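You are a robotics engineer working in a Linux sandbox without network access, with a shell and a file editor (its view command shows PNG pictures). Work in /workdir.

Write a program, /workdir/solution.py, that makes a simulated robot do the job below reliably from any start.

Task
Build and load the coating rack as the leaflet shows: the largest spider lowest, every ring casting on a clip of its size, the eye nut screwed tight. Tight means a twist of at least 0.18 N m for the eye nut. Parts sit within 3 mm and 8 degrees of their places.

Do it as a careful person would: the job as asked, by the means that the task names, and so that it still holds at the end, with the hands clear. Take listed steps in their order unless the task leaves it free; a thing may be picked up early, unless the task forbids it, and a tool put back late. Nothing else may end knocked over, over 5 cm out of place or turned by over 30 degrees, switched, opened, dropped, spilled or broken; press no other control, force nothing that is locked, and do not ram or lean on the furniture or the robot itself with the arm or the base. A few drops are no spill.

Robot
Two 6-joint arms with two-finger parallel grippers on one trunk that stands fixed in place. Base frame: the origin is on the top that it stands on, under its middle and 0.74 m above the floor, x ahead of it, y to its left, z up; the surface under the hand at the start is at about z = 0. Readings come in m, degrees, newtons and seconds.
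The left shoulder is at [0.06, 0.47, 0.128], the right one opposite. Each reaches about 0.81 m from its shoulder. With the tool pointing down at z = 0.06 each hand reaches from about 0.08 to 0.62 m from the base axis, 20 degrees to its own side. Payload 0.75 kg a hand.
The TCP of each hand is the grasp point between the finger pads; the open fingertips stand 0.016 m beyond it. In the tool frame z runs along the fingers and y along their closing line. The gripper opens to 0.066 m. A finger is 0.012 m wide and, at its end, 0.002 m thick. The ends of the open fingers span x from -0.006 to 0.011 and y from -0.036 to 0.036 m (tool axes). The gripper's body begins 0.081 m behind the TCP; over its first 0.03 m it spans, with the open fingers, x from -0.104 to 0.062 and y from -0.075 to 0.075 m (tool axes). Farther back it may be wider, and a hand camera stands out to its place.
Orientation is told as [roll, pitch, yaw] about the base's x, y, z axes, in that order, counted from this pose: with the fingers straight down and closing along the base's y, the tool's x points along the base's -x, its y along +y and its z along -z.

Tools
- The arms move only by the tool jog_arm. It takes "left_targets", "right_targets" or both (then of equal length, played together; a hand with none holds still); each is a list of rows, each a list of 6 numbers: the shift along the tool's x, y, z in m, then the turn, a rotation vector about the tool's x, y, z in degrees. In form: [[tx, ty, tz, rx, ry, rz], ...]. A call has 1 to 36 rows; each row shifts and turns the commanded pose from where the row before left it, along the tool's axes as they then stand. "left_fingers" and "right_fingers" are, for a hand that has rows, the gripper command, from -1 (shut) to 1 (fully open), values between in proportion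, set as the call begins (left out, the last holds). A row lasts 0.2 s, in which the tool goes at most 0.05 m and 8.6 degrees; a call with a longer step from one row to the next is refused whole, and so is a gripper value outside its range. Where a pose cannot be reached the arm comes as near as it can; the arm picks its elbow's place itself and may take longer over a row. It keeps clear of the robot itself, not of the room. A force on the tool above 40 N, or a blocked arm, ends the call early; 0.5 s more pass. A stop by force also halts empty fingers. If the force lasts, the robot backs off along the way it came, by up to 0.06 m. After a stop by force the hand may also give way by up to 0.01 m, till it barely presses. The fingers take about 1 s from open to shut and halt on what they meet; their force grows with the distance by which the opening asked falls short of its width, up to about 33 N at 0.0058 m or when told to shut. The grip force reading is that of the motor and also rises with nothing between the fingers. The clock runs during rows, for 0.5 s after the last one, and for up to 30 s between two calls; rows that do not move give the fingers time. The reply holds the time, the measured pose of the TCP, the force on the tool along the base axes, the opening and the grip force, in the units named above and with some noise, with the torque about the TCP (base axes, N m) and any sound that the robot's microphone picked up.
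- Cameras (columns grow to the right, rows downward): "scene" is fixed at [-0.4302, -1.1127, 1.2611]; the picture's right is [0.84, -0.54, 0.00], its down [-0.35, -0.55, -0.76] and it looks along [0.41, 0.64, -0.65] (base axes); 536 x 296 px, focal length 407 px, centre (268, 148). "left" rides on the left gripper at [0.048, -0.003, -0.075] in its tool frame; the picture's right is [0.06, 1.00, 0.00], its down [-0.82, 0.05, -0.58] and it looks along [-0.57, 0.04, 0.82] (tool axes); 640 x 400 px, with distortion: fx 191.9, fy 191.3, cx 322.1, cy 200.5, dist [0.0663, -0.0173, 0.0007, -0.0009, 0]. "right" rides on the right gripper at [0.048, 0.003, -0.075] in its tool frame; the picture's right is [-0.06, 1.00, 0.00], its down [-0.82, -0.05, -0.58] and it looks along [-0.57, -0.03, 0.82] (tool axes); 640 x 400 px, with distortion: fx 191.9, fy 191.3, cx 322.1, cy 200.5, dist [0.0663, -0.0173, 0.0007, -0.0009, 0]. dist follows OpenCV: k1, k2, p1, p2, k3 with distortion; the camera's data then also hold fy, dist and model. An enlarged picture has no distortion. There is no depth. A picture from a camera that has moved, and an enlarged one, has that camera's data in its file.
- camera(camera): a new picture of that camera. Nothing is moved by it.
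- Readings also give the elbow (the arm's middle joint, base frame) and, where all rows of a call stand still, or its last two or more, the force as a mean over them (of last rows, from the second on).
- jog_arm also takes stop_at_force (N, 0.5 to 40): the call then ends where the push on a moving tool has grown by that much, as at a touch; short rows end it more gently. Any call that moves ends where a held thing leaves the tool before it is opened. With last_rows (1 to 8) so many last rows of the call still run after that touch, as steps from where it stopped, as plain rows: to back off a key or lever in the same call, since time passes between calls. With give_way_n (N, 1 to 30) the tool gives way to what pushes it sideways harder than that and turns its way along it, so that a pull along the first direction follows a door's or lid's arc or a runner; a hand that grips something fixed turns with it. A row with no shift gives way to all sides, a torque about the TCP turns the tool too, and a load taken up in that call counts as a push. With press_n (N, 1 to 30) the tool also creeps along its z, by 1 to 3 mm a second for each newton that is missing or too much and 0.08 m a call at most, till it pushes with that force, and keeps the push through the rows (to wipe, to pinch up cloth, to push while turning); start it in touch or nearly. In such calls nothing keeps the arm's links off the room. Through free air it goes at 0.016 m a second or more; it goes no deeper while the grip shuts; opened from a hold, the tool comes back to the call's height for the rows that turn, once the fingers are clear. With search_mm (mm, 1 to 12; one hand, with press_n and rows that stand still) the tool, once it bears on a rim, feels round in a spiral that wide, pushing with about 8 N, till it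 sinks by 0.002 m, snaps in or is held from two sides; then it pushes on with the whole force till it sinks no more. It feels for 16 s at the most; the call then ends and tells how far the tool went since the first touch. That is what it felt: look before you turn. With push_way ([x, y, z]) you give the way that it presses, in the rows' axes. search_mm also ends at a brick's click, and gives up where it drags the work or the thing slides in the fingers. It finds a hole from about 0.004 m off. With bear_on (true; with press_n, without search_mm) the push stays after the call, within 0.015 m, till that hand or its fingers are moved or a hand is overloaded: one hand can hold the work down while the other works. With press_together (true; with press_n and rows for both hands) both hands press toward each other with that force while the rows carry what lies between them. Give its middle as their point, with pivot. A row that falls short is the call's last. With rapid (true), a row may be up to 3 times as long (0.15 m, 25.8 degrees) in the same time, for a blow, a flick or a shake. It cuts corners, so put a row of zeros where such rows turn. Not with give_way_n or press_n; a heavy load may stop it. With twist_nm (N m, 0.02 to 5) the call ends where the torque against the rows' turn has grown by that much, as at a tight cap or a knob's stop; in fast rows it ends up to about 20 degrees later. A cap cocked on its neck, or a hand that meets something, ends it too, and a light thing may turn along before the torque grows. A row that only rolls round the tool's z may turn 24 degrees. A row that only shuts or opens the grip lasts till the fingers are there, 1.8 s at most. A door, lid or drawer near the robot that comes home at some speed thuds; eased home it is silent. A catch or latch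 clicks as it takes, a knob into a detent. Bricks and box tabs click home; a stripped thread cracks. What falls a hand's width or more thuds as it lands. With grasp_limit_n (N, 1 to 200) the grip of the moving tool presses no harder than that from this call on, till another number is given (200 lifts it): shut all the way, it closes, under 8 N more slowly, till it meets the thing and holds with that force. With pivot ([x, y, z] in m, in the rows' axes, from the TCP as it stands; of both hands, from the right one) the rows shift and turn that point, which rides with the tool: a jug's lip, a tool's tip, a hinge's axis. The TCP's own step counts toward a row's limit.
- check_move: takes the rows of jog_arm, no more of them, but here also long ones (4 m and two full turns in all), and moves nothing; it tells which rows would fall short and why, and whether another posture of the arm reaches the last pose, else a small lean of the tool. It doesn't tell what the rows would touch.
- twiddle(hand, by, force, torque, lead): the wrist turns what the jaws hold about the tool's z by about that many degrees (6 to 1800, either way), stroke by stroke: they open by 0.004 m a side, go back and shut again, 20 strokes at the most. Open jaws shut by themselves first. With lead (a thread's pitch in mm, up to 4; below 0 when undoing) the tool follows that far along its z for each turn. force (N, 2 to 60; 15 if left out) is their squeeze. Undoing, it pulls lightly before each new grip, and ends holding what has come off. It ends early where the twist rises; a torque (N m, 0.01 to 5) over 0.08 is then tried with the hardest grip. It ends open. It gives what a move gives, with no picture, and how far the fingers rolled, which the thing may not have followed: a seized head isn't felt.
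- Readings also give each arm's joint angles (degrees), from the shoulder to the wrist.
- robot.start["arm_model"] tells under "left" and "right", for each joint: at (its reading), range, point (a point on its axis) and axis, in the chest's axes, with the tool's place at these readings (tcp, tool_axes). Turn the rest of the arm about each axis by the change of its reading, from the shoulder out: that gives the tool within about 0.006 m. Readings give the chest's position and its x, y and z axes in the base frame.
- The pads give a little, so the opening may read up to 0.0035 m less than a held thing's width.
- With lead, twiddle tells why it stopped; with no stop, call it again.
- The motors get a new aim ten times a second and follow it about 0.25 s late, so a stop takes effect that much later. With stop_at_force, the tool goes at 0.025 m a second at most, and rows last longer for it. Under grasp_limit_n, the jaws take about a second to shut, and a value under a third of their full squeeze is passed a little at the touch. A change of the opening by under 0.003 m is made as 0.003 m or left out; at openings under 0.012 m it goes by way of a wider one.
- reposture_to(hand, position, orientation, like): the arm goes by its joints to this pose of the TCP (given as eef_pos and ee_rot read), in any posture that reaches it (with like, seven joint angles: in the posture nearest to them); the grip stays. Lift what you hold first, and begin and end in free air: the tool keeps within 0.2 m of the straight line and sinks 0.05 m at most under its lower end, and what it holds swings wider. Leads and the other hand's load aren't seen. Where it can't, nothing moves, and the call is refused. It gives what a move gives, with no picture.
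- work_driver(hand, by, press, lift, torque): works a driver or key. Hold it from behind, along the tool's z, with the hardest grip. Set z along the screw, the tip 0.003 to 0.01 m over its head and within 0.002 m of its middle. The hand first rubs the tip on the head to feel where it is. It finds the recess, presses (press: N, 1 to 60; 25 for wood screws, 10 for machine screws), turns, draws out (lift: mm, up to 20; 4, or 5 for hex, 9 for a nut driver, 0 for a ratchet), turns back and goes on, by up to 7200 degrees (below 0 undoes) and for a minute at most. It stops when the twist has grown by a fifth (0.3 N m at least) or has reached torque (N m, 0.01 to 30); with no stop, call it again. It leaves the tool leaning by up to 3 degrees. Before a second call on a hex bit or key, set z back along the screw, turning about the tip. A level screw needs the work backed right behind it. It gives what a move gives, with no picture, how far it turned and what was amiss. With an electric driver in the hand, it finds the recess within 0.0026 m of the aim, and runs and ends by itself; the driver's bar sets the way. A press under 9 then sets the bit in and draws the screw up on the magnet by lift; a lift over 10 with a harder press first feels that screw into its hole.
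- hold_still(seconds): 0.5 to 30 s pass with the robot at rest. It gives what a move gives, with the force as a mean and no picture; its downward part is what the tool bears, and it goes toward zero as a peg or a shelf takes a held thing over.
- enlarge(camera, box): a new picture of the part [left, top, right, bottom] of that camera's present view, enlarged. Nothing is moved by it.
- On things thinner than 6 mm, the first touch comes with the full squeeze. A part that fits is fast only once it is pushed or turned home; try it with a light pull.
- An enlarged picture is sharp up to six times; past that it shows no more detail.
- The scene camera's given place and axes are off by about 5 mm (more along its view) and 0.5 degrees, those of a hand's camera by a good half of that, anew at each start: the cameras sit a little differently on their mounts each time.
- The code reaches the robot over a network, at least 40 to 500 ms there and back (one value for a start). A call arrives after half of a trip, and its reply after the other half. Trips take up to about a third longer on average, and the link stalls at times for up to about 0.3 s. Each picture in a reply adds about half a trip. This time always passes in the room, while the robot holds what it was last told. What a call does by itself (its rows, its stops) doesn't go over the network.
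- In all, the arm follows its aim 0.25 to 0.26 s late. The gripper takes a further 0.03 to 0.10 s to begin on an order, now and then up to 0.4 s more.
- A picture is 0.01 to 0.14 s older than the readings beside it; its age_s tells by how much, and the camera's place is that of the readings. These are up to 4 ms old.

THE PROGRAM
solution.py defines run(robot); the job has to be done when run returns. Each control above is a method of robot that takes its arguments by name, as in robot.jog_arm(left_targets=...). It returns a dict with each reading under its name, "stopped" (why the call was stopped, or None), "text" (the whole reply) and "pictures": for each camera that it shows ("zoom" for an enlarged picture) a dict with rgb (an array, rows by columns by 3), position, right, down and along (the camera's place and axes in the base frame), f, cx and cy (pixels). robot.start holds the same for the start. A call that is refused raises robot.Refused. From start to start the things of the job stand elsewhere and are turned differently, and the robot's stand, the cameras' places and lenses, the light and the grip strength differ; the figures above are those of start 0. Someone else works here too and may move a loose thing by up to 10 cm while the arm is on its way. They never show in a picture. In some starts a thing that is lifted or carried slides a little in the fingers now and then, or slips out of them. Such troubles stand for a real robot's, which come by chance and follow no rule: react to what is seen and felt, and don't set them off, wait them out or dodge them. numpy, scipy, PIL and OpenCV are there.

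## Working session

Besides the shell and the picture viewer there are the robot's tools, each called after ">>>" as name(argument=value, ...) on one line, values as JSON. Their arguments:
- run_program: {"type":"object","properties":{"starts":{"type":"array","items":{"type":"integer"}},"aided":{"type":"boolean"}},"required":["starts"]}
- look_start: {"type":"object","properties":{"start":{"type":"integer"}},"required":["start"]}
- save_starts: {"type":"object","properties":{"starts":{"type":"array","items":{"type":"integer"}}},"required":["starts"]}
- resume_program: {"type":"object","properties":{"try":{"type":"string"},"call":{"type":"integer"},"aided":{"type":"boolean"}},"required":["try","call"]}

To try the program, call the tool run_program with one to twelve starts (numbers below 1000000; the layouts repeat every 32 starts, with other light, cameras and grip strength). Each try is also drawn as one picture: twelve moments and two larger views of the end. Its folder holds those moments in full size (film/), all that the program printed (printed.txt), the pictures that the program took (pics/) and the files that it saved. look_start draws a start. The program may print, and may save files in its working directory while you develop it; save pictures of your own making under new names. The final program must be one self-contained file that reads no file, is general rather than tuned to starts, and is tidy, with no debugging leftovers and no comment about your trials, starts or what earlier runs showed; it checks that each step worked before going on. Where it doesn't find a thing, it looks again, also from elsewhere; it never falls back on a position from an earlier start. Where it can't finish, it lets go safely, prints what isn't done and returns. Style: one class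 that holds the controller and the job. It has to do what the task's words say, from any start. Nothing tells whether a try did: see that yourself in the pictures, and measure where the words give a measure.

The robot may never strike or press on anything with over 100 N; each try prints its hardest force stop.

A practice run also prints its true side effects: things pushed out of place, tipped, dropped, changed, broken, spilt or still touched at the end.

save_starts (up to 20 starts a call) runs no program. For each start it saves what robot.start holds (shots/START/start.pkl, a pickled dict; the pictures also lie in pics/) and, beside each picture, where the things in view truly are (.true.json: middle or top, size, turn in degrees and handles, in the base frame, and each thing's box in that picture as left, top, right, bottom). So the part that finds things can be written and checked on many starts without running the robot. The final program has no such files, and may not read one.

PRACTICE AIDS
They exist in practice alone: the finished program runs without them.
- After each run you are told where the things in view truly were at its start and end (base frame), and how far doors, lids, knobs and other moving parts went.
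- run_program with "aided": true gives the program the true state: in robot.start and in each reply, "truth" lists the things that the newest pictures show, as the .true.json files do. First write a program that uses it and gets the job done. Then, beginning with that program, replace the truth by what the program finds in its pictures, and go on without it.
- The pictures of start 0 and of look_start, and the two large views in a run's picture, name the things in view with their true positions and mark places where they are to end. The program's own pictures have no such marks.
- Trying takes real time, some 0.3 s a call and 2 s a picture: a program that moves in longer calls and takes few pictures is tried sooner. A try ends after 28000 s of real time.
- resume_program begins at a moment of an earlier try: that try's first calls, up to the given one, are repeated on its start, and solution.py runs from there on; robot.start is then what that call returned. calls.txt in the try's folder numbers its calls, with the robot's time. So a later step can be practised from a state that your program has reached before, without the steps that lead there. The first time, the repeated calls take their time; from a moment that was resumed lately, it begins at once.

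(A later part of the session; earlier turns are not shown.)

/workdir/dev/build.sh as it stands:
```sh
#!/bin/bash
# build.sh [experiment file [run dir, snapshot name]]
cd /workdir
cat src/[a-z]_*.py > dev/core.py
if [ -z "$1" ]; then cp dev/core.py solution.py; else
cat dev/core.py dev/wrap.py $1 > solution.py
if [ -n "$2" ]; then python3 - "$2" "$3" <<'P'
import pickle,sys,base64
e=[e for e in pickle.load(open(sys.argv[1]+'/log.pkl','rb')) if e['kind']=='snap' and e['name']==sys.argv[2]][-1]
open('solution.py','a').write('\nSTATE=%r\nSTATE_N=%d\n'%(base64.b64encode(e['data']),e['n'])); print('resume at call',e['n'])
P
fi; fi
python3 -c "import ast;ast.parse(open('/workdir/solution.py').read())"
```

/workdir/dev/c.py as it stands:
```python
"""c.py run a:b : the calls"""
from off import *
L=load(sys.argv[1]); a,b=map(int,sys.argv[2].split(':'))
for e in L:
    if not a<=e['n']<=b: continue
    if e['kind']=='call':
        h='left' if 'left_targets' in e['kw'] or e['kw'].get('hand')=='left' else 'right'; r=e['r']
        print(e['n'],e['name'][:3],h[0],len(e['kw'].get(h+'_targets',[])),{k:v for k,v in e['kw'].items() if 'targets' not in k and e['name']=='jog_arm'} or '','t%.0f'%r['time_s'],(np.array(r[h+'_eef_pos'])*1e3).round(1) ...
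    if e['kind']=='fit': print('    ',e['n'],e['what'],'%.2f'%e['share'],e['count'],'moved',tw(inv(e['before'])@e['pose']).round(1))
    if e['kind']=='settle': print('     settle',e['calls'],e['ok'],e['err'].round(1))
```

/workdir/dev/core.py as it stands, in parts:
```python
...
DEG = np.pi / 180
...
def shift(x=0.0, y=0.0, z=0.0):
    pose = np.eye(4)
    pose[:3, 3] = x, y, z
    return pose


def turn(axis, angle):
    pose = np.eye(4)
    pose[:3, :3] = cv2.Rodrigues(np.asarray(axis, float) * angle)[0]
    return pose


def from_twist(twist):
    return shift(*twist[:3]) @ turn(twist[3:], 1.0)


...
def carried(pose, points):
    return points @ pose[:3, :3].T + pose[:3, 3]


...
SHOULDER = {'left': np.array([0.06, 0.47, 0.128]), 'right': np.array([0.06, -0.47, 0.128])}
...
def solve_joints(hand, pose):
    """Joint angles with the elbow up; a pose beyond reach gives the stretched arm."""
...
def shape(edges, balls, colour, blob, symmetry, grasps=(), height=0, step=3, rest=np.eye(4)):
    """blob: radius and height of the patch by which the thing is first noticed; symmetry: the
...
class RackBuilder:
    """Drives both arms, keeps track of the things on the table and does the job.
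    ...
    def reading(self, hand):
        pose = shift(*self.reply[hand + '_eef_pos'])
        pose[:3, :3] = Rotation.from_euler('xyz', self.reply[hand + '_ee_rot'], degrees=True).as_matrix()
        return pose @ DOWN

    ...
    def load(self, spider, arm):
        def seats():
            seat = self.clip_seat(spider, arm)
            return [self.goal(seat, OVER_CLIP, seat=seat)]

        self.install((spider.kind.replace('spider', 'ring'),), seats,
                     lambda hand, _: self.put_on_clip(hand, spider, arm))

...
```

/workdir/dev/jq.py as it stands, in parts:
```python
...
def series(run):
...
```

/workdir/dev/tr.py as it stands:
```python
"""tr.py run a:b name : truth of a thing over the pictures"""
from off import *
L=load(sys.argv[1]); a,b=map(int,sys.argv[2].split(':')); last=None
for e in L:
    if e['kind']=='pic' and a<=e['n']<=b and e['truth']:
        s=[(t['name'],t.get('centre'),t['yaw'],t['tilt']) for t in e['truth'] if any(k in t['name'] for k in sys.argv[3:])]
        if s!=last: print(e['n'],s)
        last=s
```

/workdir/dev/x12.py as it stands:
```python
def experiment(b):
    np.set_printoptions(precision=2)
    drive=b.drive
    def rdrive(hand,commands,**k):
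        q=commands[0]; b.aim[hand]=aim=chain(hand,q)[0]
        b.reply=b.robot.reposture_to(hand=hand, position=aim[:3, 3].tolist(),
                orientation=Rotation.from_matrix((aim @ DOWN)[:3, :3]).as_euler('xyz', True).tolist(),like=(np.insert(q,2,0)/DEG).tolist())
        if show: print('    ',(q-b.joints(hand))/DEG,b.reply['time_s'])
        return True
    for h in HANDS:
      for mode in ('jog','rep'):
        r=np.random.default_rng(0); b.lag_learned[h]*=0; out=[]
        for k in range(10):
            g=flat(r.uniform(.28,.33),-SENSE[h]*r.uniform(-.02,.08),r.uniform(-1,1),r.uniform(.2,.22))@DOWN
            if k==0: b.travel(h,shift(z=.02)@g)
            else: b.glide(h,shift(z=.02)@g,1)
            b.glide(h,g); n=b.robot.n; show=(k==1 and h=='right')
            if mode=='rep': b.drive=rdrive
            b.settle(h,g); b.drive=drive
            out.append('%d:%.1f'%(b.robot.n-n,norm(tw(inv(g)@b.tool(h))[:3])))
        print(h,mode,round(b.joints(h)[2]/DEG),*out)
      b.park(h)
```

```bash
cd /workdir && sed -i 's/^    drive=b.drive/    drive=b.drive; b.park("right"); b.park("left")/' dev/x12.py && dev/build.sh dev/x12.py; python3 dev/c.py 030_start7 52:58 | cut -c1-200; python3 - <<'P'
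import sys; sys.path.insert(0,'/workdir/dev')
from off import *
for e in load('030_start7'):
    if e['kind']=='call' and e['n'] in (54,56): print(e['r']['left_joint angles'],e['r']['left_elbow'],e['r']['text'][:300])
P
```

```text
52 jog l 13  t133 [295.5 -60.9 148.9] [11.6, 24.1, 147.2] F [-0.8, 2.2, -0.3] T [-0.07, -0.01, 0.01] w 0.0653 0.1 
     53 stand 0.90 69 moved [-2.6  0.8 -0.1  0.4 -0.6 -0. ]
54 jog l 29  t140 [212.1 357.8 226.7] [32.4, -13.5, -157.8] F [1.1, -0.1, 0.1] T [0.03, -0.06, 0.05] w 0.0653 0.0 
     55 tray 0.95 57 moved [-1.5 -6.4  1.5 -0.2 -0.4  0.3]
56 jog l 35  t146 [270.5 271.3 317.2] [20.7, 0.6, -139.4] F [-0.1, -0.2, -0.7] T [-0.04, -0.11, 0.01] w 0.0653 0.0 stopped in row 21 (left hand): the arm was blocked; the commanded pose
57 jog l 2 {'left_fingers': 0.9787878787878785} t147 [271.8 275.3 316.4] [20.2, 0.6, -139.2] F [0.6, -0.7, 0.9] T [-0.06, -0.06, 0.03] w 0.0653 0.1 
58 rep l 0  t148 [270.8 271.5 317. ] [20.7, 0.6, -139.3] F [0.2, 0.3, 1.2] T [0.05, 0.1, 0.02] w 0.0653 0.0 
[-0.7, -41.0, 0.0, 131.5, 34.8, 88.8, -155.1] [-0.0921, 0.468, 0.3939] time_s: 140.3
left_eef_pos: [0.2121, 0.3578, 0.2267]
left_ee_rot: [32.4, -13.5, -157.8]
left_wrist_force: [1.1, -0.1, 0.1]
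left_mean force: [1.28, -0.39, 0.63]
left_torque: [0.03, -0.06, 0.05]
left_gripper_width: 0.0653
left_finger_force: 0.0
left_joint angles: [-0.7, -41.0, 0.0, 131.5, 34.8, 88.8, 
[41.9, -24.5, 0.0, 99.4, 2.0, 84.6, -97.4] [0.0079, 0.5169, 0.4261] time_s: 146.0
left_eef_pos: [0.2705, 0.2713, 0.3172]
left_ee_rot: [20.7, 0.6, -139.4]
left_wrist_force: [-0.1, -0.2, -0.7]
left_torque: [-0.04, -0.11, 0.01]
left_gripper_width: 0.0653
left_finger_force: 0.0
left_joint angles: [41.9, -24.5, 0.0, 99.4, 2.0, 84.6, -97.4]
left_elbow: [0.0079, 0.5169, 0.
```

>>> run_program(starts=[23])

```text
start 23: the program ran to its end; ended at 445 s after 229 calls; force stops 0; side effects: none; picture: runs/033_start23/film.png
truly, at the start (base frame, m): spacer middle [0.407, -0.287, 0.008], turned -103.0 degrees; large spider middle [0.285, -0.175, 0.01], turned -45.0 degrees; large ring casting middle [0.213, 0.401, 0.023], turned 1.0 degrees; large ring casting middle [0.213, 0.335, 0.023], turned 1.0 degrees; large ring casting middle [0.214, 0.269, 0.023], turned 1.0 degrees; large ring casting middle [0.215, 0.203, 0.023], turned 1.0 degrees; spacer middle [0.644, -0.229, 0.008], turned 118.0 degrees; medium spider middle [0.239, -0.318, 0.01], turned -39.0 degrees; medium ring casting middle [0.291, 0.402, 0.023], turned 1.0 degrees; medium ring casting middle [0.291, 0.336, 0.023], turned 1.0 degrees; medium ring casting middle [0.292, 0.27, 0.023], turned 1.0 degrees; medium ring casting middle [0.293, 0.204, 0.023], turned 1.0 degrees; spacer middle [0.466, -0.442, 0.008], turned -150.0 degrees; small spider middle [0.445, -0.155, 0.01], turned -45.0 degrees; small ring casting middle [0.359, 0.403, 0.023], turned 1.0 degrees; small ring casting middle [0.359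, 0.337, 0.023], turned 1.0 degrees
truly, at the end (base frame, m): spacer middle [0.407, -0.287, 0.008], turned -103.0 degrees; large spider middle [0.285, -0.175, 0.01], turned -45.0 degrees; large ring casting middle [0.213, 0.401, 0.023], turned 1.0 degrees; large ring casting middle [0.213, 0.335, 0.023], turned 1.0 degrees; large ring casting middle [0.214, 0.269, 0.023], turned 1.0 degrees; large ring casting middle [0.215, 0.203, 0.023], turned 1.0 degrees; spacer middle [0.644, -0.229, 0.008], turned 118.0 degrees; medium spider middle [0.239, -0.318, 0.01], turned -39.0 degrees; medium ring casting middle [0.291, 0.402, 0.023], turned 1.0 degrees; medium ring casting middle [0.291, 0.336, 0.023], turned 1.0 degrees; medium ring casting middle [0.292, 0.27, 0.023], turned 1.0 degrees; medium ring casting middle [0.293, 0.204, 0.023], turned 1.0 degrees; spacer middle [0.466, -0.442, 0.008], turned -150.0 degrees; small spider middle [0.445, -0.155, 0.01], turned -45.0 degrees; small ring casting middle [0.359, 0.403, 0.023], turned 1.0 degrees; small ring casting middle [0.359, 0.337, 0.023], turned 1.0 degrees
left jog 62 3:0.5 0:0.3 1:0.3 8:0.8 3:0.5 1:0.6 8:1.8 7:0.9 5:0.7 5:1.1
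left rep 62 1:0.6 0:0.3 1:0.5 5:0.8 1:0.4 7:0.5 3:0.5 3:0.6 2:0.6 5:0.4
right jog 63 2:0.2 5:0.5 5:0.7 5:0.7 4:0.5 1:0.5 6:0.9 7:0.7 5:0.5 2:0.5
     [ 0.09 -0.32 -0.44 -0.08  0.18 -0.05] 369.6
     [-0.1  -1.24 -0.62 -0.02 -0.17  0.03] 370.6
     [ 0.01 -1.16 -0.36 -0.25 -0.26  0.01] 371.7
     [ 0.01 -1.06 -0.32 -0.24 -0.22  0.03] 372.8
     [ 0.1  -0.32 -0.37 -0.2  -0.14 -0.01] 373.9
right rep 62 3:0.8 5:0.7 2:0.4 3:0.6 2:0.6 3:0.2 2:0.5 6:0.6 1:0.7 4:0.4
cpu 1 calls 229
```

View /workdir/runs/030_start7/film/10_138s.png

```text
The path /workdir/runs/030_start7/film/10_138s.png does not exist. Please provide a valid path.
```

```bash
cd /workdir && ls runs/030_start7/film; python3 - <<'P'
import cv2,glob,numpy as np
f=sorted(glob.glob('/workdir/runs/030_start7/film/*'))
ims=[cv2.imread(x) for x in (f[0],f[-3],f[-2],f[-1])]
im=np.vstack([np.hstack(ims[:2]),np.hstack(ims[2:])]); print(im.shape); cv2.imwrite('/workdir/view/a.png',cv2.resize(im,None,fx=1400/im.shape[1],fy=1400/im.shape[1]))
import pickle
st=pickle.load(open('/workdir/shots/7/start.pkl','rb')); print(st['pictures']['scene']['position'])
for s in range(32):
    st=pickle.load(open(f'/workdir/shots/{s}/start.pkl','rb')); print(s,np.round(st['pictures']['scene']['position'],2),end='; ')
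P
```

```text
00_0s.png
01_16s.png
02_28s.png
03_39s.png
04_59s.png
05_77s.png
06_82s.png
07_94s.png
08_108s.png
09_130s.png
10_148s.png
11_159s.png
(800, 1280, 3)
[-0.2318 -0.6968  0.8708]
0 [-0.43 -1.11  1.26]; 1 [ 0.   -0.02  1.13]; 2 [-0.72 -1.62  1.5 ]; 3 [ 0.03 -0.64  0.93]; 4 [-0.17 -0.62  1.07]; 5 [ 0.04 -0.27  1.09]; 6 [ 0.03 -0.21  1.16]; 7 [-0.23 -0.7   0.87]; 8 [-0.21 -1.    0.87]; 9 [-0.28 -0.91  1.04]; 10 [ 0.   -0.11  1.14]; 11 [ 0.04 -0.11  1.17]; 12 [-0.17 -0.07  1.4 ]; 13 [ 0.01 -0.8   1.02]; 14 [-0.06 -0.16  1.12]; 15 [-0.12 -0.09  1.43]; 16 [-0.21 -0.8   1.06]; 17 [-0.34 -0.92  0.93]; 18 [-0.28 -0.67  1.2 ]; 19 [-0.36 -1.28  1.11]; 20 [-0.23 -0.77  1.12]; 21 [-0.27 -0.97  0.87]; 22 [-0.1  -0.58  0.91]; 23 [-0.2  -0.6   0.72]; 24 [-0.32  0.35  0.9 ]; 25 [-0.19 -0.23  1.41]; 26 [-0.15  0.29  1.39]; 27 [-0.36  0.41  0.7 ]; 28 [ 0.04 -0.22  1.14]; 29 [-0.21 -0.65  0.68]; 30 [-0.33 -0.91  0.92]; 31 [-0.44 -1.06  1.3 ]; 
```

View /workdir/view/a.png

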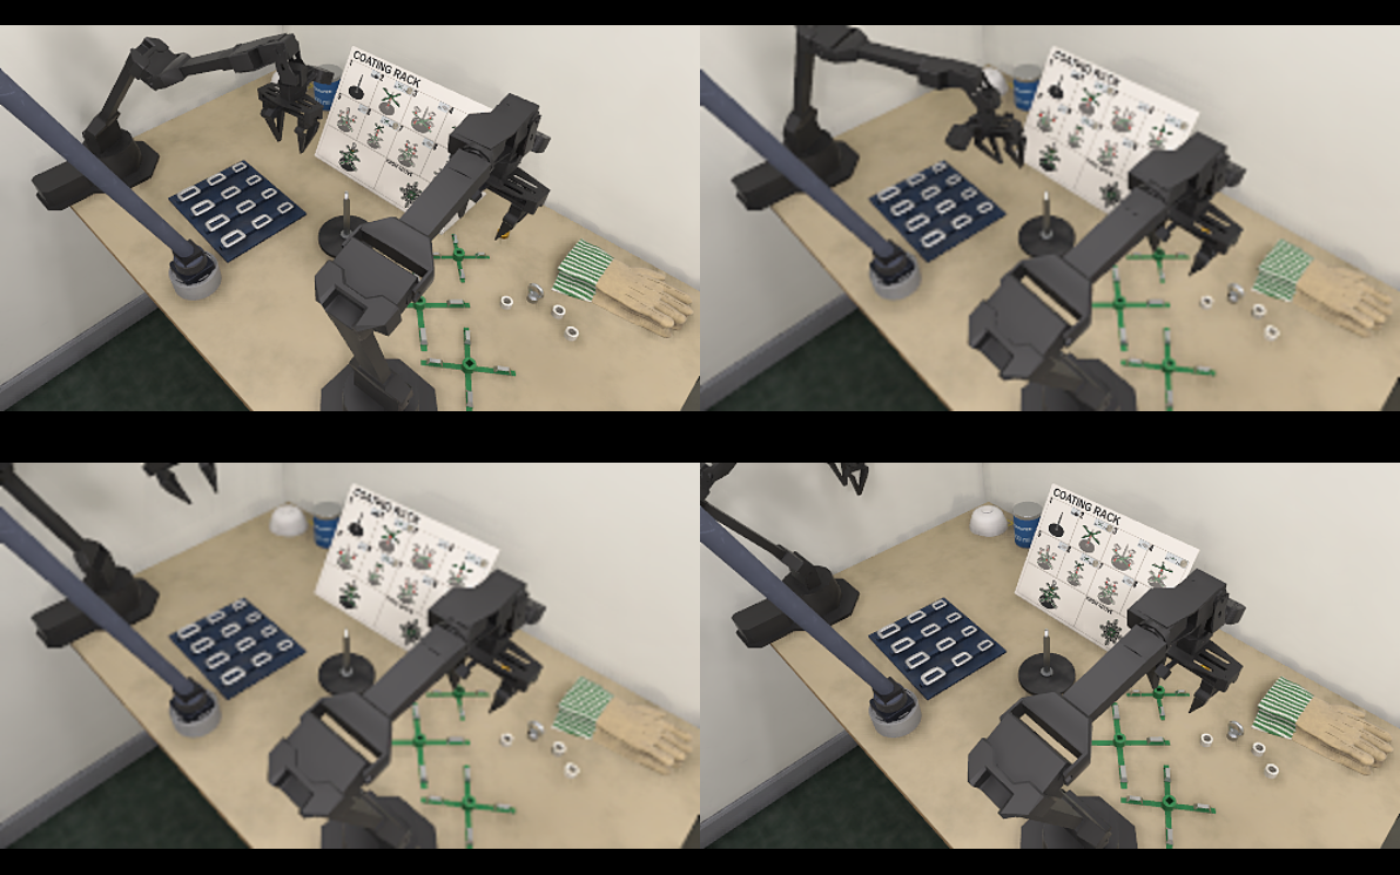

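```bash
cd /workdir && python3 - <<'P'
import sys; sys.path.insert(0,'/workdir/dev')
from off import *
L=[e for e in load('030_start7') if e['kind']=='call']; b=RackBuilder.__new__(RackBuilder)
e={x['n']:x for x in L}; b.reply=e[54]['r']; aim=b.reading('left')
for k,r in enumerate(e[56]['kw']['left_targets'][:24]):
    aim=aim@from_twist(np.r_[r[:3],np.array(r[3:])*DEG]); q=solve_joints('left',aim)
    corner=carried(shift(*SHOULDER['left'])@turn(-Z,q[0])@turn(Y,q[1]),.3*Z)
    if k>8: print(k+1,(q/DEG).round(1),corner.round(3)*1e3)
print(e[56]['r']['text'][-700:])
# the largest y of the upper arm's corner reached freely in other runs with this stand
for run in ('030_start4','030_start13','028_start7'):
    from jq import series
    ys=[carried(shift(*SHOULDER['left'])@turn(-Z,q[0])@turn(Y,q[1]),.3*Z)[1] for n,h,k,c,q,e in series(run) if h=='left']; print(run,np.sort(ys)[-3:]*1e3)
P
```

```text
10 [  10.9  -33.5  104.8   26.8   99.  -130.4] [-102.  501.  378.]
11 [  14.6  -32.4  104.    23.9   97.3 -126.7] [-95. 511. 381.]
12 [  18.3  -31.3  103.3   21.    95.7 -123. ] [-88. 519. 384.]
13 [  22.1  -30.2  102.6   18.2   94.  -119.3] [-80. 527. 387.]
14 [  25.8  -29.1  101.8   15.3   92.4 -115.6] [-71. 533. 390.]
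15 [  29.5  -28.   101.1   12.4   90.7 -111.8] [-63. 539. 393.]
16 [  33.2  -26.9  100.4    9.6   89.  -108.1] [-54. 544. 396.]
17 [  37.   -25.8   99.6    6.7   87.4 -104.4] [-44. 549. 398.]
18 [  40.7  -24.7   98.9    3.8   85.7 -100.6] [-35. 552. 400.]
19 [ 44.5 -23.7  98.2   1.   84.  -96.9] [-26. 554. 403.]
20 [ 48.2 -22.6  97.4  -1.9  82.3 -93.2] [-17. 556. 405.]
21 [ 52.  -21.5  96.7  -4.8  80.6 -89.4] [ -8. 557. 407.]
22 [ 55.7 -20.4  96.   -7.6  78.9 -85.7] [  1. 556. 409.]
23 [ 59.5 -19.3  95.2 -10.5  77.2 -81.9] [ 10. 556. 411.]
24 [ 63.2 -18.3  94.5 -13.4  75.6 -78.2] [ 18. 554. 413.]
 0.0, 99.4, 2.0, 84.6, -97.4]
left_elbow: [0.0079, 0.5169, 0.4261]
right_eef_pos: [0.261, -0.4761, 0.2694]
right_ee_rot: [-1.6, -2.2, -1.2]
right_wrist_force: [0.2, -0.6, 0.2]
right_torque: [0.02, 0.02, 0.01]
right_gripper_width: 0.0653
right_finger_force: 0.1
right_joint angles: [-0.1, -30.7, 0.0, 110.6, -1.6, 98.0, 0.9]
right_elbow: [-0.0419, -0.4698, 0.4158]
left joints allow a turn about the tool's z of: [70.0, -270.0]
the left upper arm leant on something, up to 31 N
chest position: [-0.0001, -0.0001, 0.128]
chest axes: [[1.0, -0.0001, 0.0], [0.0001, 1.0, 0.0], [0.0, 0.0, 1.0]]
stops so far: 1
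stopped in row 21 (left hand): the arm was blocked; the commanded pose is now the measured one
030_start4 [504.48 512.38 513.88]
030_start13 [499.27 512.33 512.98]
028_start7 [487.62 500.13 502.62]
```

```bash
cd /workdir && python3 dev/v.py 030_start2 626:636,657:668,750:775 4 .6; python3 dev/c.py 030_start2 620:636 | cut -c1-150 | awk '!/small ring/ || ++n<6'; python3 dev/tr.py 030_start2 600:780 'small ring' | cut -c1-250
```

```text
     620 small ring 0.98 57 moved [ 0.4  0.2  2.2 -0.  -0.2  0.2]
621 jog l 2 {'left_fingers': 0.21766666666666667} t1331 [312.3 -79.9 150.3] [1.5, 19.2, 92.0] F [-2.1, 4.6, -1.5] T [-0.06, -0.01, 0.0] w 0.0405 0.1 
622 jog l 28  t1337 [274.5 288.9  70.9] [0.0, -26.0, 32.6] F [-0.3, -0.5, 1.1] T [0.03, 0.04, 0.05] w 0.0405 0.1 
     623 small ring 0.67 40 moved [ 2.3 -1.1  0.7 -0.   0.1  0.3]
624 jog l 6  t1340 [276.  289.   48.1] [-0.2, -25.4, 32.5] F [-0.7, 0.9, 1.1] T [0.03, 0.03, 0.06] w 0.0405 0.1 
625 jog l 4  t1341 [277.3 289.9  47.6] [0.2, -25.8, 32.5] F [-1.4, 2.0, -0.1] T [-0.07, 0.02, -0.04] w 0.0405 0.0 
     settle 1 True [ 0.9  1.1 -0.2 -0.3  0.  -0.4]
     626 small ring 0.68 41 moved [-1.  -0.3  1.2 -0.   0.   0.1]
627 jog l 5  t1344 [276.4 287.8  38.4] [-0.1, -25.8, 32.9] F [0.4, -1.1, 1.4] T [0.04, -0.01, 0.03] w 0.0405 0.1 
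628 jog l 4  t1345 [276.  288.   37.1] [0.3, -25.7, 31.9] F [0.6, -0.7, 0.5] T [0.05, 0.0, 0.02] w 0.0405 0.1 
629 jog l 4  t1347 [277.4 288.6  37. ] [0.2, -25.9, 32.0] F [-1.2, 0.8, 1.4] T [0.03, 0.03, 0.01] w 0.0405 0.0 
     settle 2 True [ 0.4  0.3 -0.2 -0.  -0.1  0.2]
630 jog l 2 {'left_fingers': -1.0} t1349 [277.6 287.6  37. ] [-0.1, -25.8, 32.1] F [-0.2, -0.4, 0.3] T [0.04, 0.02, -0.01] w 0.0255 32.7 
631 jog l 7  t1351 [275.5 288.6  72.4] [0.3, -25.7, 32.1] F [0.6, 0.0, -1.6] T [-0.06, -0.04, -0.03] w 0.0255 32.8 
     632 small ring 0.83 38 moved [-1.3  0.4  0.8 -0.3  5.1  0. ]
633 jog l 26  t1358 [358.3 -37.9 162.6] [-0.6, -31.1, -0.1] F [1.2, -2.8, 0.4] T [0.07, 0.06, 0.03] w 0.0255 33.0 
     634 small ring 0.53 26 moved [-0.1 -2.6  0.2 -0.6 -2.5  2.6]
636 jog l 6  t1361 [357.5 -37.4 188.9] [-0.3, -30.8, -0.3] F [-0.7, 5.7, -1.5] T [-0.08, -0.05, -0.02] w 0.0255 33.1 
601 [('small ring casting', [0.241, 0.344, 0.023], 31.0, 0), ('small ring casting', [0.275, 0.287, 0.023], 31.0, 0)]
610 [('small ring casting', [0.241, 0.344, 0.023], 31.0, 0), ('small ring casting', [0.275, 0.288, 0.023], 31.0, 0)]
632 [('small ring casting', [0.241, 0.344, 0.023], 31.0, 0), ('small ring casting', [0.274, 0.288, 0.058], 31.0, 0)]
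634 [('small ring casting', [0.241, 0.344, 0.023], 31.0, 0), ('small ring casting', [0.36, -0.039, 0.15], -2.0, 6)]
643 [('small ring casting', [0.436, 0.437, 0.003], 76.0, 0)]
648 [('small ring casting', [0.241, 0.344, 0.023], 31.0, 0), ('small ring casting', [0.259, -0.041, 0.111], -178.0, 0)]
653 [('small ring casting', [0.241, 0.344, 0.023], 31.0, 0), ('small ring casting', [0.436, 0.437, 0.003], 76.0, 0)]
663 [('small ring casting', [0.241, 0.344, 0.023], 31.0, 0), ('small ring casting', [0.436, 0.44, 0.038], 76.0, 1)]
666 [('small ring casting', [0.241, 0.344, 0.023], 31.0, 0), ('small ring casting', [0.359, -0.04, 0.143], -2.0, 6)]
676 [('small ring casting', [0.241, 0.344, 0.023], 31.0, 0), ('small ring casting', [0.369, 0.497, 0.003], -70.0, 0)]
695 [('small ring casting', [0.241, 0.344, 0.023], 31.0, 0), ('small ring casting', [0.368, 0.495, 0.039], -70.0, 1)]
697 [('small ring casting', [0.241, 0.344, 0.023], 31.0, 0), ('small ring casting', [0.359, -0.038, 0.143], -2.0, 5)]
706 [('small ring casting', [0.407, 0.378, 0.003], -101.0, 0)]
710 [('small ring casting', [0.241, 0.344, 0.023], 31.0, 0), ('small ring casting', [0.407, 0.378, 0.003], -101.0, 0)]
726 [('small ring casting', [0.241, 0.344, 0.023], 31.0, 0), ('small ring casting', [0.405, 0.38, 0.038], -101.0, 1)]
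729 [('small ring casting', [0.241, 0.344, 0.023], 31.0, 0), ('small ring casting', [0.359, -0.038, 0.142], -2.0, 9)]
738 [('small ring casting', [0.458, 0.359, 0.003], -93.0, 0)]
741 [('small ring casting', [0.241, 0.344, 0.023], 31.0, 0), ('small ring casting', [0.458, 0.359, 0.003], -93.0, 0)]
753 [('small ring casting', [0.241, 0.344, 0.023], 31.0, 0), ('small ring casting', [0.456, 0.355, 0.038], -94.0, 2)]
754 [('small ring casting', [0.241, 0.344, 0.023], 31.0, 0), ('small ring casting', [0.456, 0.355, 0.039], -94.0, 2)]
756 [('small ring casting', [0.241, 0.344, 0.023], 31.0, 0), ('small ring casting', [0.362, -0.039, 0.141], -2.0, 7)]
779 [('small ring casting', [0.241, 0.344, 0.023], 31.0, 0), ('small ring casting', [0.359, -0.038, 0.111], -2.0, 0)]
```

View /workdir/view/a.png

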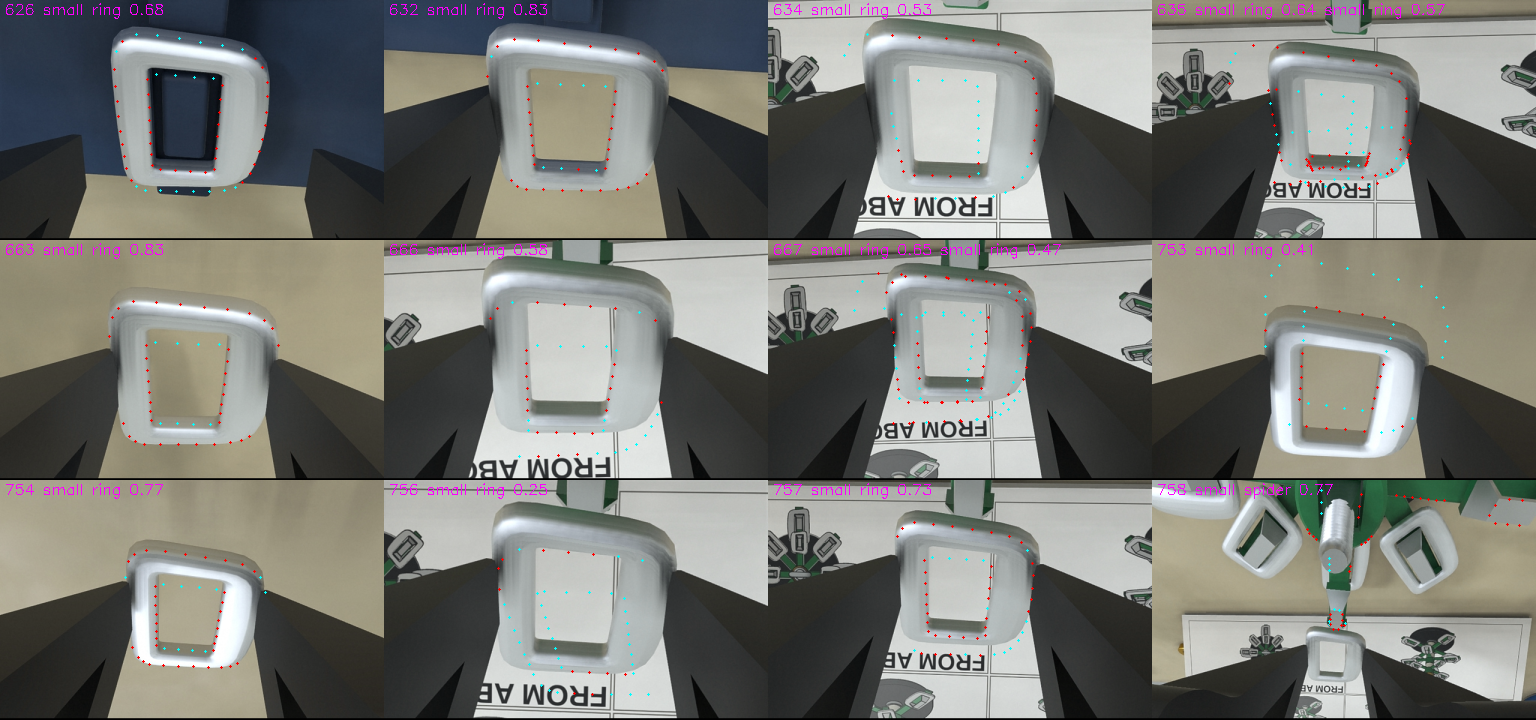

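```bash
cd /workdir && python3 dev/tr.py 030_start12 60:300 spacer | cut -c1-220; python3 dev/v.py 030_start12 list 100:112;  python3 dev/v.py 030_start0 list 140:170; python3 dev/v.py 030_start0 145:166 4 .6; python3 dev/c.py 030_start0 144:158 | cut -c1-130 | grep -v '^     1'
```

```text
61 [('spacer', [0.483, -0.335, 0.008], -179.0, 0), ('spacer', [0.398, -0.355, 0.008], 67.0, 0), ('spacer', [0.666, -0.122, 0.008], -152.0, 0)]
106 [('spacer', [0.483, -0.335, 0.008], -179.0, 0), ('spacer', [0.398, -0.355, 0.008], 67.0, 0), ('spacer', [0.699, -0.045, 0.008], -150.0, 0)]
122 [('spacer', [0.483, -0.335, 0.008], -179.0, 0), ('spacer', [0.396, -0.356, 0.042], 67.0, 0), ('spacer', [0.699, -0.045, 0.008], -150.0, 0)]
124 [('spacer', [0.483, -0.335, 0.008], -179.0, 0), ('spacer', [0.172, -0.059, 0.042], 102.0, 1), ('spacer', [0.699, -0.045, 0.008], -150.0, 0)]
134 [('spacer', [0.483, -0.335, 0.008], -179.0, 0), ('spacer', [0.174, -0.059, 0.008], 102.0, 0), ('spacer', [0.699, -0.045, 0.008], -150.0, 0)]
146 [('spacer', [0.483, -0.335, 0.008], -179.0, 0), ('spacer', [0.173, -0.058, 0.041], 102.0, 0), ('spacer', [0.699, -0.045, 0.008], -150.0, 0)]
148 [('spacer', [0.483, -0.335, 0.008], -179.0, 0), ('spacer', [0.313, 0.163, 0.168], 128.0, 0), ('spacer', [0.699, -0.045, 0.008], -150.0, 0)]
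162 [('spacer', [0.483, -0.335, 0.008], -179.0, 0), ('spacer', [0.31, 0.16, 0.026], 123.0, 0), ('spacer', [0.699, -0.045, 0.008], -150.0, 0)]
236 [('spacer', [0.483, -0.335, 0.008], -179.0, 0), ('spacer', [0.31, 0.16, 0.026], 123.0, 1), ('spacer', [0.699, -0.045, 0.008], -150.0, 0)]
258 [('spacer', [0.483, -0.335, 0.008], -179.0, 0), ('spacer', [0.31, 0.16, 0.026], 123.0, 0), ('spacer', [0.699, -0.045, 0.008], -150.0, 0)]
295 [('spacer', [0.482, -0.336, 0.043], 180.0, 0), ('spacer', [0.31, 0.16, 0.026], 123.0, 0), ('spacer', [0.699, -0.045, 0.008], -150.0, 0)]
297 [('spacer', [0.181, 0.0, 0.041], 146.0, 0), ('spacer', [0.31, 0.16, 0.026], 123.0, 0), ('spacer', [0.699, -0.045, 0.008], -150.0, 0)]
100 r z5.9 lying nut 0.94 50 (454,-275,14); nut 0.65 26 (416,-277,0)
102 r full spacer 1.00 48 (486,-335,0)
103 r z5.9 spacer 1.00 48 (486,-336,0)
106 r z5.9 spacer 0.00 0 (674,-117,0)
110 r full spacer 0.65 31 (702,-44,-0); spacer 0.40 19 (578,-244,-0); spacer 0.38 18 (559,-308,0)
111 r z5.9 spacer 1.00 48 (700,-45,0)
140 l z5.8 spacer 1.00 37 (178,-0,32)
142 l z5.8 spacer 1.00 37 (314,160,160)
143 l z2.6 stand 0.97 32 (314,156,1)
158 l z6.1 spacer 0.00 0 (314,156,18)
159 l z2.4 spacer 0.86 12 (318,160,27); spacer 0.33 6 (315,157,32); spacer 0.23 10 (315,157,127)
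164 l z5.6 spacer 0.11 4 (316,157,28)
168 l full spacer 0.19 9 (344,237,0); spacer 0.19 9 (255,-113,0); spacer 0.12 6 (279,249,0)
170 l full spacer 0.23 11 (395,869,-0); spacer 0.17 8 (376,215,0); spacer 0.15 7 (203,-72,-0)
144 jog l 5  t309 [308.9 168.3 164.9] [-2.9, -32.3, -120.7] F [0.4, -0.3, 0.5] T [0.04, -0.02, -0.04] w 0.0212 32.9 
145 jog l 4  t310 [309.9 167.7 165. ] [-2.6, -32.4, -120.7] F [-1.4, 1.4, -0.2] T [-0.02, -0.05, 0.01] w 0.0212 32.9 
146 jog l 4  t312 [310.  167.5 165.1] [-2.6, -32.4, -120.7] F [-0.4, 1.0, -0.2] T [0.03, -0.05, 0.03] w 0.0212 32.8 
147 jog l 4  t313 [310.4 166.8 165.7] [-2.4, -32.9, -120.9] F [-2.7, 1.1, -0.3] T [0.01, -0.06, 0.04] w 0.0212 32.9 
     settle 3 True [-0.6 -0.2 -0.3 -0.2 -0.2  0.1]
148 jog l 5  t315 [308.7 167.3 155.8] [-2.9, -32.9, -120.6] F [0.6, 0.4, 0.7] T [-0.02, 0.06, -0.03] w 0.0212 32.8 
149 jog l 5  t316 [308.6 167.6 145.7] [-2.7, -32.7, -120.9] F [-0.2, -0.7, 0.9] T [0.05, 0.09, -0.08] w 0.0212 32.7 
150 jog l 5  t318 [307.4 164.8 136.7] [-2.5, -33.1, -121.1] F [-0.1, -1.7, 3.4] T [-0.02, 0.07, -0.03] w 0.0212 33.1 
151 jog l 6  t320 [306.7 164.2 118.9] [-2.5, -33.5, -121.3] F [0.8, -3.4, 1.7] T [0.0, 0.03, -0.03] w 0.0212 33.0 
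152 jog l 6  t322 [306.5 164.3 100.3] [-2.5, -33.5, -121.3] F [1.3, -2.8, 2.7] T [-0.03, 0.09, -0.04] w 0.0212 33.0 
153 jog l 6  t324 [306.1 164.1  81.6] [-2.3, -33.5, -121.8] F [0.2, -2.4, 1.2] T [-0.02, 0.03, -0.04] w 0.0212 32.8 
154 jog l 6  t326 [305.8 163.7  64. ] [-2.5, -33.5, -121.7] F [0.6, -2.2, 2.6] T [0.04, 0.04, -0.08] w 0.0212 33.0 
155 jog l 6  t327 [305.1 163.5  45.3] [-2.7, -33.9, -122.1] F [0.1, -2.6, 1.6] T [-0.02, 0.05, -0.07] w 0.0212 32.8 
156 jog l 2 {'left_fingers': 0.1212121212121211} t329 [306.5 165.9  44.1] [-2.8, -33.8, -121.6] F [0.5, -0.5, 1.4] T [0.02, 0.12, 
157 jog l 13  t332 [309.  168.3 171.7] [-2.7, -32.5, -120.3] F [-0.2, 0.8, -1.7] T [-0.06, -0.05, 0.02] w 0.0373 0.0 
```

View /workdir/view/a.png

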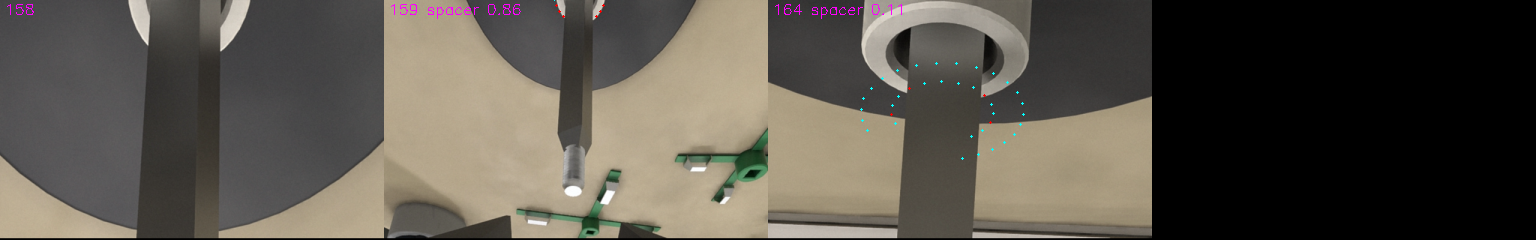

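```bash
cd /workdir; ls; ls src dev; wc -l src/*.py; cat dev/build.sh; cat src/a_geom.py
```

```text
dev
pics
runs
shots
solution.py
src
start0
view
dev:
a1.py
a2.py
a3.py
a4.py
a5.py
a6.py
a7.py
b1.py
b2.py
base.py
build.sh
bundle.py
c.py
cal11r.pkl
cam.py
core.py
fing.py
fit.py
full.py
g1.py
g2.py
g3.py
geo1.py
geo2.py
geo3.py
jl.py
jl2.py
jl3.py
jq.py
kin.py
look.py
m1.py
mont.py
n1.py
n2.py
n3.py
n4.py
off.py
p1.py
q1.py
q2.py
rect.py
rest.py
sheet.py
src_ctx5
st.py
tags.py
tr.py
truth.py
v.py
wrap.py
x1.py
x10.py
x11.py
x12.py
x2.py
x3.py
x4.py
x5.py
x6.py
x7.py
x8.py
x9.py
zero.py

src:
a_geom.py
b_shapes.py
c_vision.py
d_motion.py
e_seeing.py
f_plan.py
g_hands.py
h_nut.py
i_job.py
z_end.py
  183 src/a_geom.py
  210 src/b_shapes.py
  140 src/c_vision.py
  214 src/d_motion.py
  318 src/e_seeing.py
  116 src/f_plan.py
  226 src/g_hands.py
   61 src/h_nut.py
   81 src/i_job.py
    3 src/z_end.py
 1552 total
#!/bin/bash
# build.sh [experiment file [run dir, snapshot name]]
cd /workdir
cat src/[a-z]_*.py > dev/core.py
if [ -z "$1" ]; then cp dev/core.py solution.py; else
cat dev/core.py dev/wrap.py $1 > solution.py
if [ -n "$2" ]; then python3 - "$2" "$3" <<'P'
import pickle,sys,base64
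e=[e for e in pickle.load(open(sys.argv[1]+'/log.pkl','rb')) if e['kind']=='snap' and e['name']==sys.argv[2]][-1]
open('solution.py','a').write('\nSTATE=%r\nSTATE_N=%d\n'%(base64.b64encode(e['data']),e['n'])); print('resume at call',e['n'])
P
fi; fi
python3 -c "import ast;ast.parse(open('/workdir/solution.py').read())"
"""Builds and loads the coating rack with two arms and their hand cameras.

Every thing is found by fitting its known outline to edges in the pictures. The joint and
camera errors are calibrated on the stand and the tray first. Each part is then measured
before the grip, in the fingers, and again where it ends.
"""
import itertools
from types import SimpleNamespace

import cv2
import numpy as np
from numpy.linalg import inv, norm
from scipy.ndimage import gaussian_filter1d, grey_closing, maximum_filter
from scipy.spatial.distance import cdist
from scipy.spatial.transform import Rotation

MM = 1e-3
DEG = np.pi / 180
X, Y, Z = np.eye(3)


# ---------------------------------------------------------------- poses (4 x 4 matrices)

def shift(x=0.0, y=0.0, z=0.0):
    pose = np.eye(4)
    pose[:3, 3] = x, y, z
    return pose


def turn(axis, angle):
    pose = np.eye(4)
    pose[:3, :3] = cv2.Rodrigues(np.asarray(axis, float) * angle)[0]
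    return pose


def from_twist(twist):
    return shift(*twist[:3]) @ turn(twist[3:], 1.0)


def to_twist(pose):
    return np.r_[pose[:3, 3], Rotation.from_matrix(pose[:3, :3]).as_rotvec()]


def from_axes(position, axes):
    pose = shift(*position)
    pose[:3, :3] = Rotation.from_matrix(np.transpose(axes)).as_matrix()
    return pose


def flat(x, y, yaw=0.0, z=0.0):
    return shift(x, y, z) @ turn(Z, yaw)


def yaw_of(pose):
    return np.arctan2(pose[1, 0], pose[0, 0])


def carried(pose, points):
    return points @ pose[:3, :3].T + pose[:3, 3]


def unit(vectors):
    return vectors / np.maximum(norm(vectors, axis=-1, keepdims=True), 1e-12)


def apart(a, b):
    """Distance between two poses, seen from above."""
    return norm(a[:2, 3] - b[:2, 3])


# ---------------------------------------------------------------- the arms

HANDS = ('left', 'right')
OTHER = {'left': 'right', 'right': 'left'}
SENSE = {'left': -1, 'right': 1}
SHOULDER = {'left': np.array([0.06, 0.47, 0.128]), 'right': np.array([0.06, -0.47, 0.128])}
UPPER_ARM, FOREARM, HAND_LENGTH = np.array([0.0595, 0, 0.3]), 0.3, 0.1998
LONGEST_REACH = 0.597
JOINT_LOW = np.array([-120, -95, 15, -150, 12, -168]) * DEG
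JOINT_HIGH = np.array([120, 66, 168, 150, 121, 168]) * DEG
DOWN = turn(Y, np.pi)
FULL_OPENING = 0.066
FINGERTIP = 0.0165
FINGERTIP_CORNERS = np.array([(-0.0025, 0, FINGERTIP), (0.0085, 0, FINGERTIP)])
PAD = np.array([0.003, 0, 0.0115])
MOUNT = {hand: from_axes((0.0475, 0.0028 * s, -0.0753),
                         [(-0.0597 * s, 0.9982, 0), (-0.8168, -0.0489 * s, -0.5748),
                          (-0.5738, -0.0343 * s, 0.8183)]) for hand, s in SENSE.items()}
# Boxes round the gripper in mm (x, |y|, z from and to); the first four ride on a finger.
GRIPPER_BOXES = MM * np.array([
    (-3, 9, 0, 5, 9, 16.5), (-8, 12, 0, 10, -2, 9), (-18, 20, 0, 20, -24, -2),
    (-29, 33, 0, 27, -72, -24), (-25, 25, 0, 79, -102, -70), (20, 65, 0, 11, -94, -67),
    (-120, -20, 0, 25, -140, -89), (-38, 38, 0, 38, -228, -100)])
GAP_WORTH = np.array([3, 2.5, 1.5, 1.2, 1, 1, 1, 1])


def chain(hand, q):
    """The tool's pose, and a point on each joint's axis with that axis' direction."""
    s = SENSE[hand]
    links = (SHOULDER[hand], 0 * Z, UPPER_ARM, FOREARM * Z, 0 * Z, 0 * Z)
    pose, points, axes = np.eye(4), [], []
    for link, axis, angle in zip(links, (s * Z, Y, Y, s * Z, Y, s * Z), q):
        pose = pose @ shift(*link) @ turn(axis, angle)
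        points.append(pose[:3, 3])
        axes.append(pose[:3, :3] @ axis)
    return pose @ shift(z=HAND_LENGTH), np.array(points), np.array(axes)


def jacobian(hand, q, point=None):
    pose, points, axes = chain(hand, q)
    point = pose[:3, 3] if point is None else point
    return np.hstack([np.cross(axes, point - points), axes]).T


def gravity_levers(hand, q):
    return -jacobian(hand, q, carried(chain(hand, q)[0], -0.13 * Z))[2]


def wrist_of(hand, pose):
    return pose[:3, 3] - HAND_LENGTH * pose[:3, 2] - SHOULDER[hand]


def solve_joints(hand, pose):
    """Joint angles with the elbow up; a pose beyond reach gives the stretched arm."""
    wrist, upper = wrist_of(hand, pose), norm(UPPER_ARM)
    out, length = norm(wrist[:2]), norm(wrist)
    bend = np.arccos(min(1.0, (upper ** 2 + length ** 2 - FOREARM ** 2) / (2 * upper * length)))
    first = np.arctan2(out, wrist[2]) - bend
    second = np.arctan2(out - upper * np.sin(first), wrist[2] - upper * np.cos(first))
    first -= np.arctan2(UPPER_ARM[0], UPPER_ARM[2])
    bearing = np.arctan2(wrist[1], wrist[0])
    rest = turn(Y, -second) @ turn(Z, -bearing) @ pose
    s = SENSE[hand]
    return np.array([s * bearing, first, second - first, s * np.arctan2(rest[1, 2], rest[0, 2]),
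                     np.arccos(np.clip(rest[2, 2], -1, 1)), s * np.arctan2(rest[2, 1], -rest[2, 0])])


def reach_left(hand, pose):
    """How far (m, with 1 degree as 1 mm) a pose lies within the arm's limits."""
    spare = LONGEST_REACH - norm(wrist_of(hand, pose))
    if spare < 0:
        return spare
    q = solve_joints(hand, pose)
    return min(spare, np.min(np.minimum(q - JOINT_LOW, JOINT_HIGH - q)) / DEG * MM)


def leaned(hand, pose):
    """The pose, leaning toward the shoulder just as far as the arm needs to get there."""
    across = unit(np.cross(pose[:3, 3] - SHOULDER[hand], Z))
    place = shift(*pose[:3, 3])
    for _ in range(40):
        if norm(wrist_of(hand, pose)) <= LONGEST_REACH:
            break
        pose = place @ turn(across, 2 * DEG) @ inv(place) @ pose
    return pose


def facing(eye, target, yaw):
    """The tool's pose that puts the camera at `eye` with `target` in the clear part of its view."""
    pose = turn(Z, yaw) @ DOWN
    have, want = pose[:3, :3] @ unit(np.array([-.14, 0, 1])), unit(np.subtract(target, eye))
    axis = np.cross(have, want)
    swing = turn(unit(axis), np.arctan2(norm(axis), have @ want))
    return shift(*eye) @ swing @ pose @ shift(-MOUNT['left'][0, 3], 0, -MOUNT['left'][2, 3])


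def room_around(hand, pose, opening, balls):
    """The gap between the gripper and forearm and these balls, and under the gripper's body."""
    boxes = GRIPPER_BOXES.copy()
    boxes[:4, 2:4] += opening / 2
    local = carried(inv(pose), balls[:, :3])
    local[:, 1] = np.abs(local[:, 1])
    near = norm(local, axis=1) < .28 + balls[:, 3]
    outside = np.maximum(boxes[:, 0::2] - local[near, None], local[near, None] - boxes[:, 1::2])
    gaps = (norm(np.maximum(outside, 0), axis=2) - balls[near, 3:]) * GAP_WORTH
    elbow, wrist = chain(hand, solve_joints(hand, pose))[1][2:4]
    forearm = cdist(np.linspace(elbow, wrist, 8), balls[:, :3]) - balls[:, 3] - .04
    body = boxes[3:].copy()
    body[:, 2] = -body[:, 3]
    floor = pose[2, 3] + np.minimum(body[:, 0::2] * pose[2, :3], body[:, 1::2] * pose[2, :3]).sum(1)
    return min(gaps.min(initial=1.0), forearm.min(), floor.min())
```

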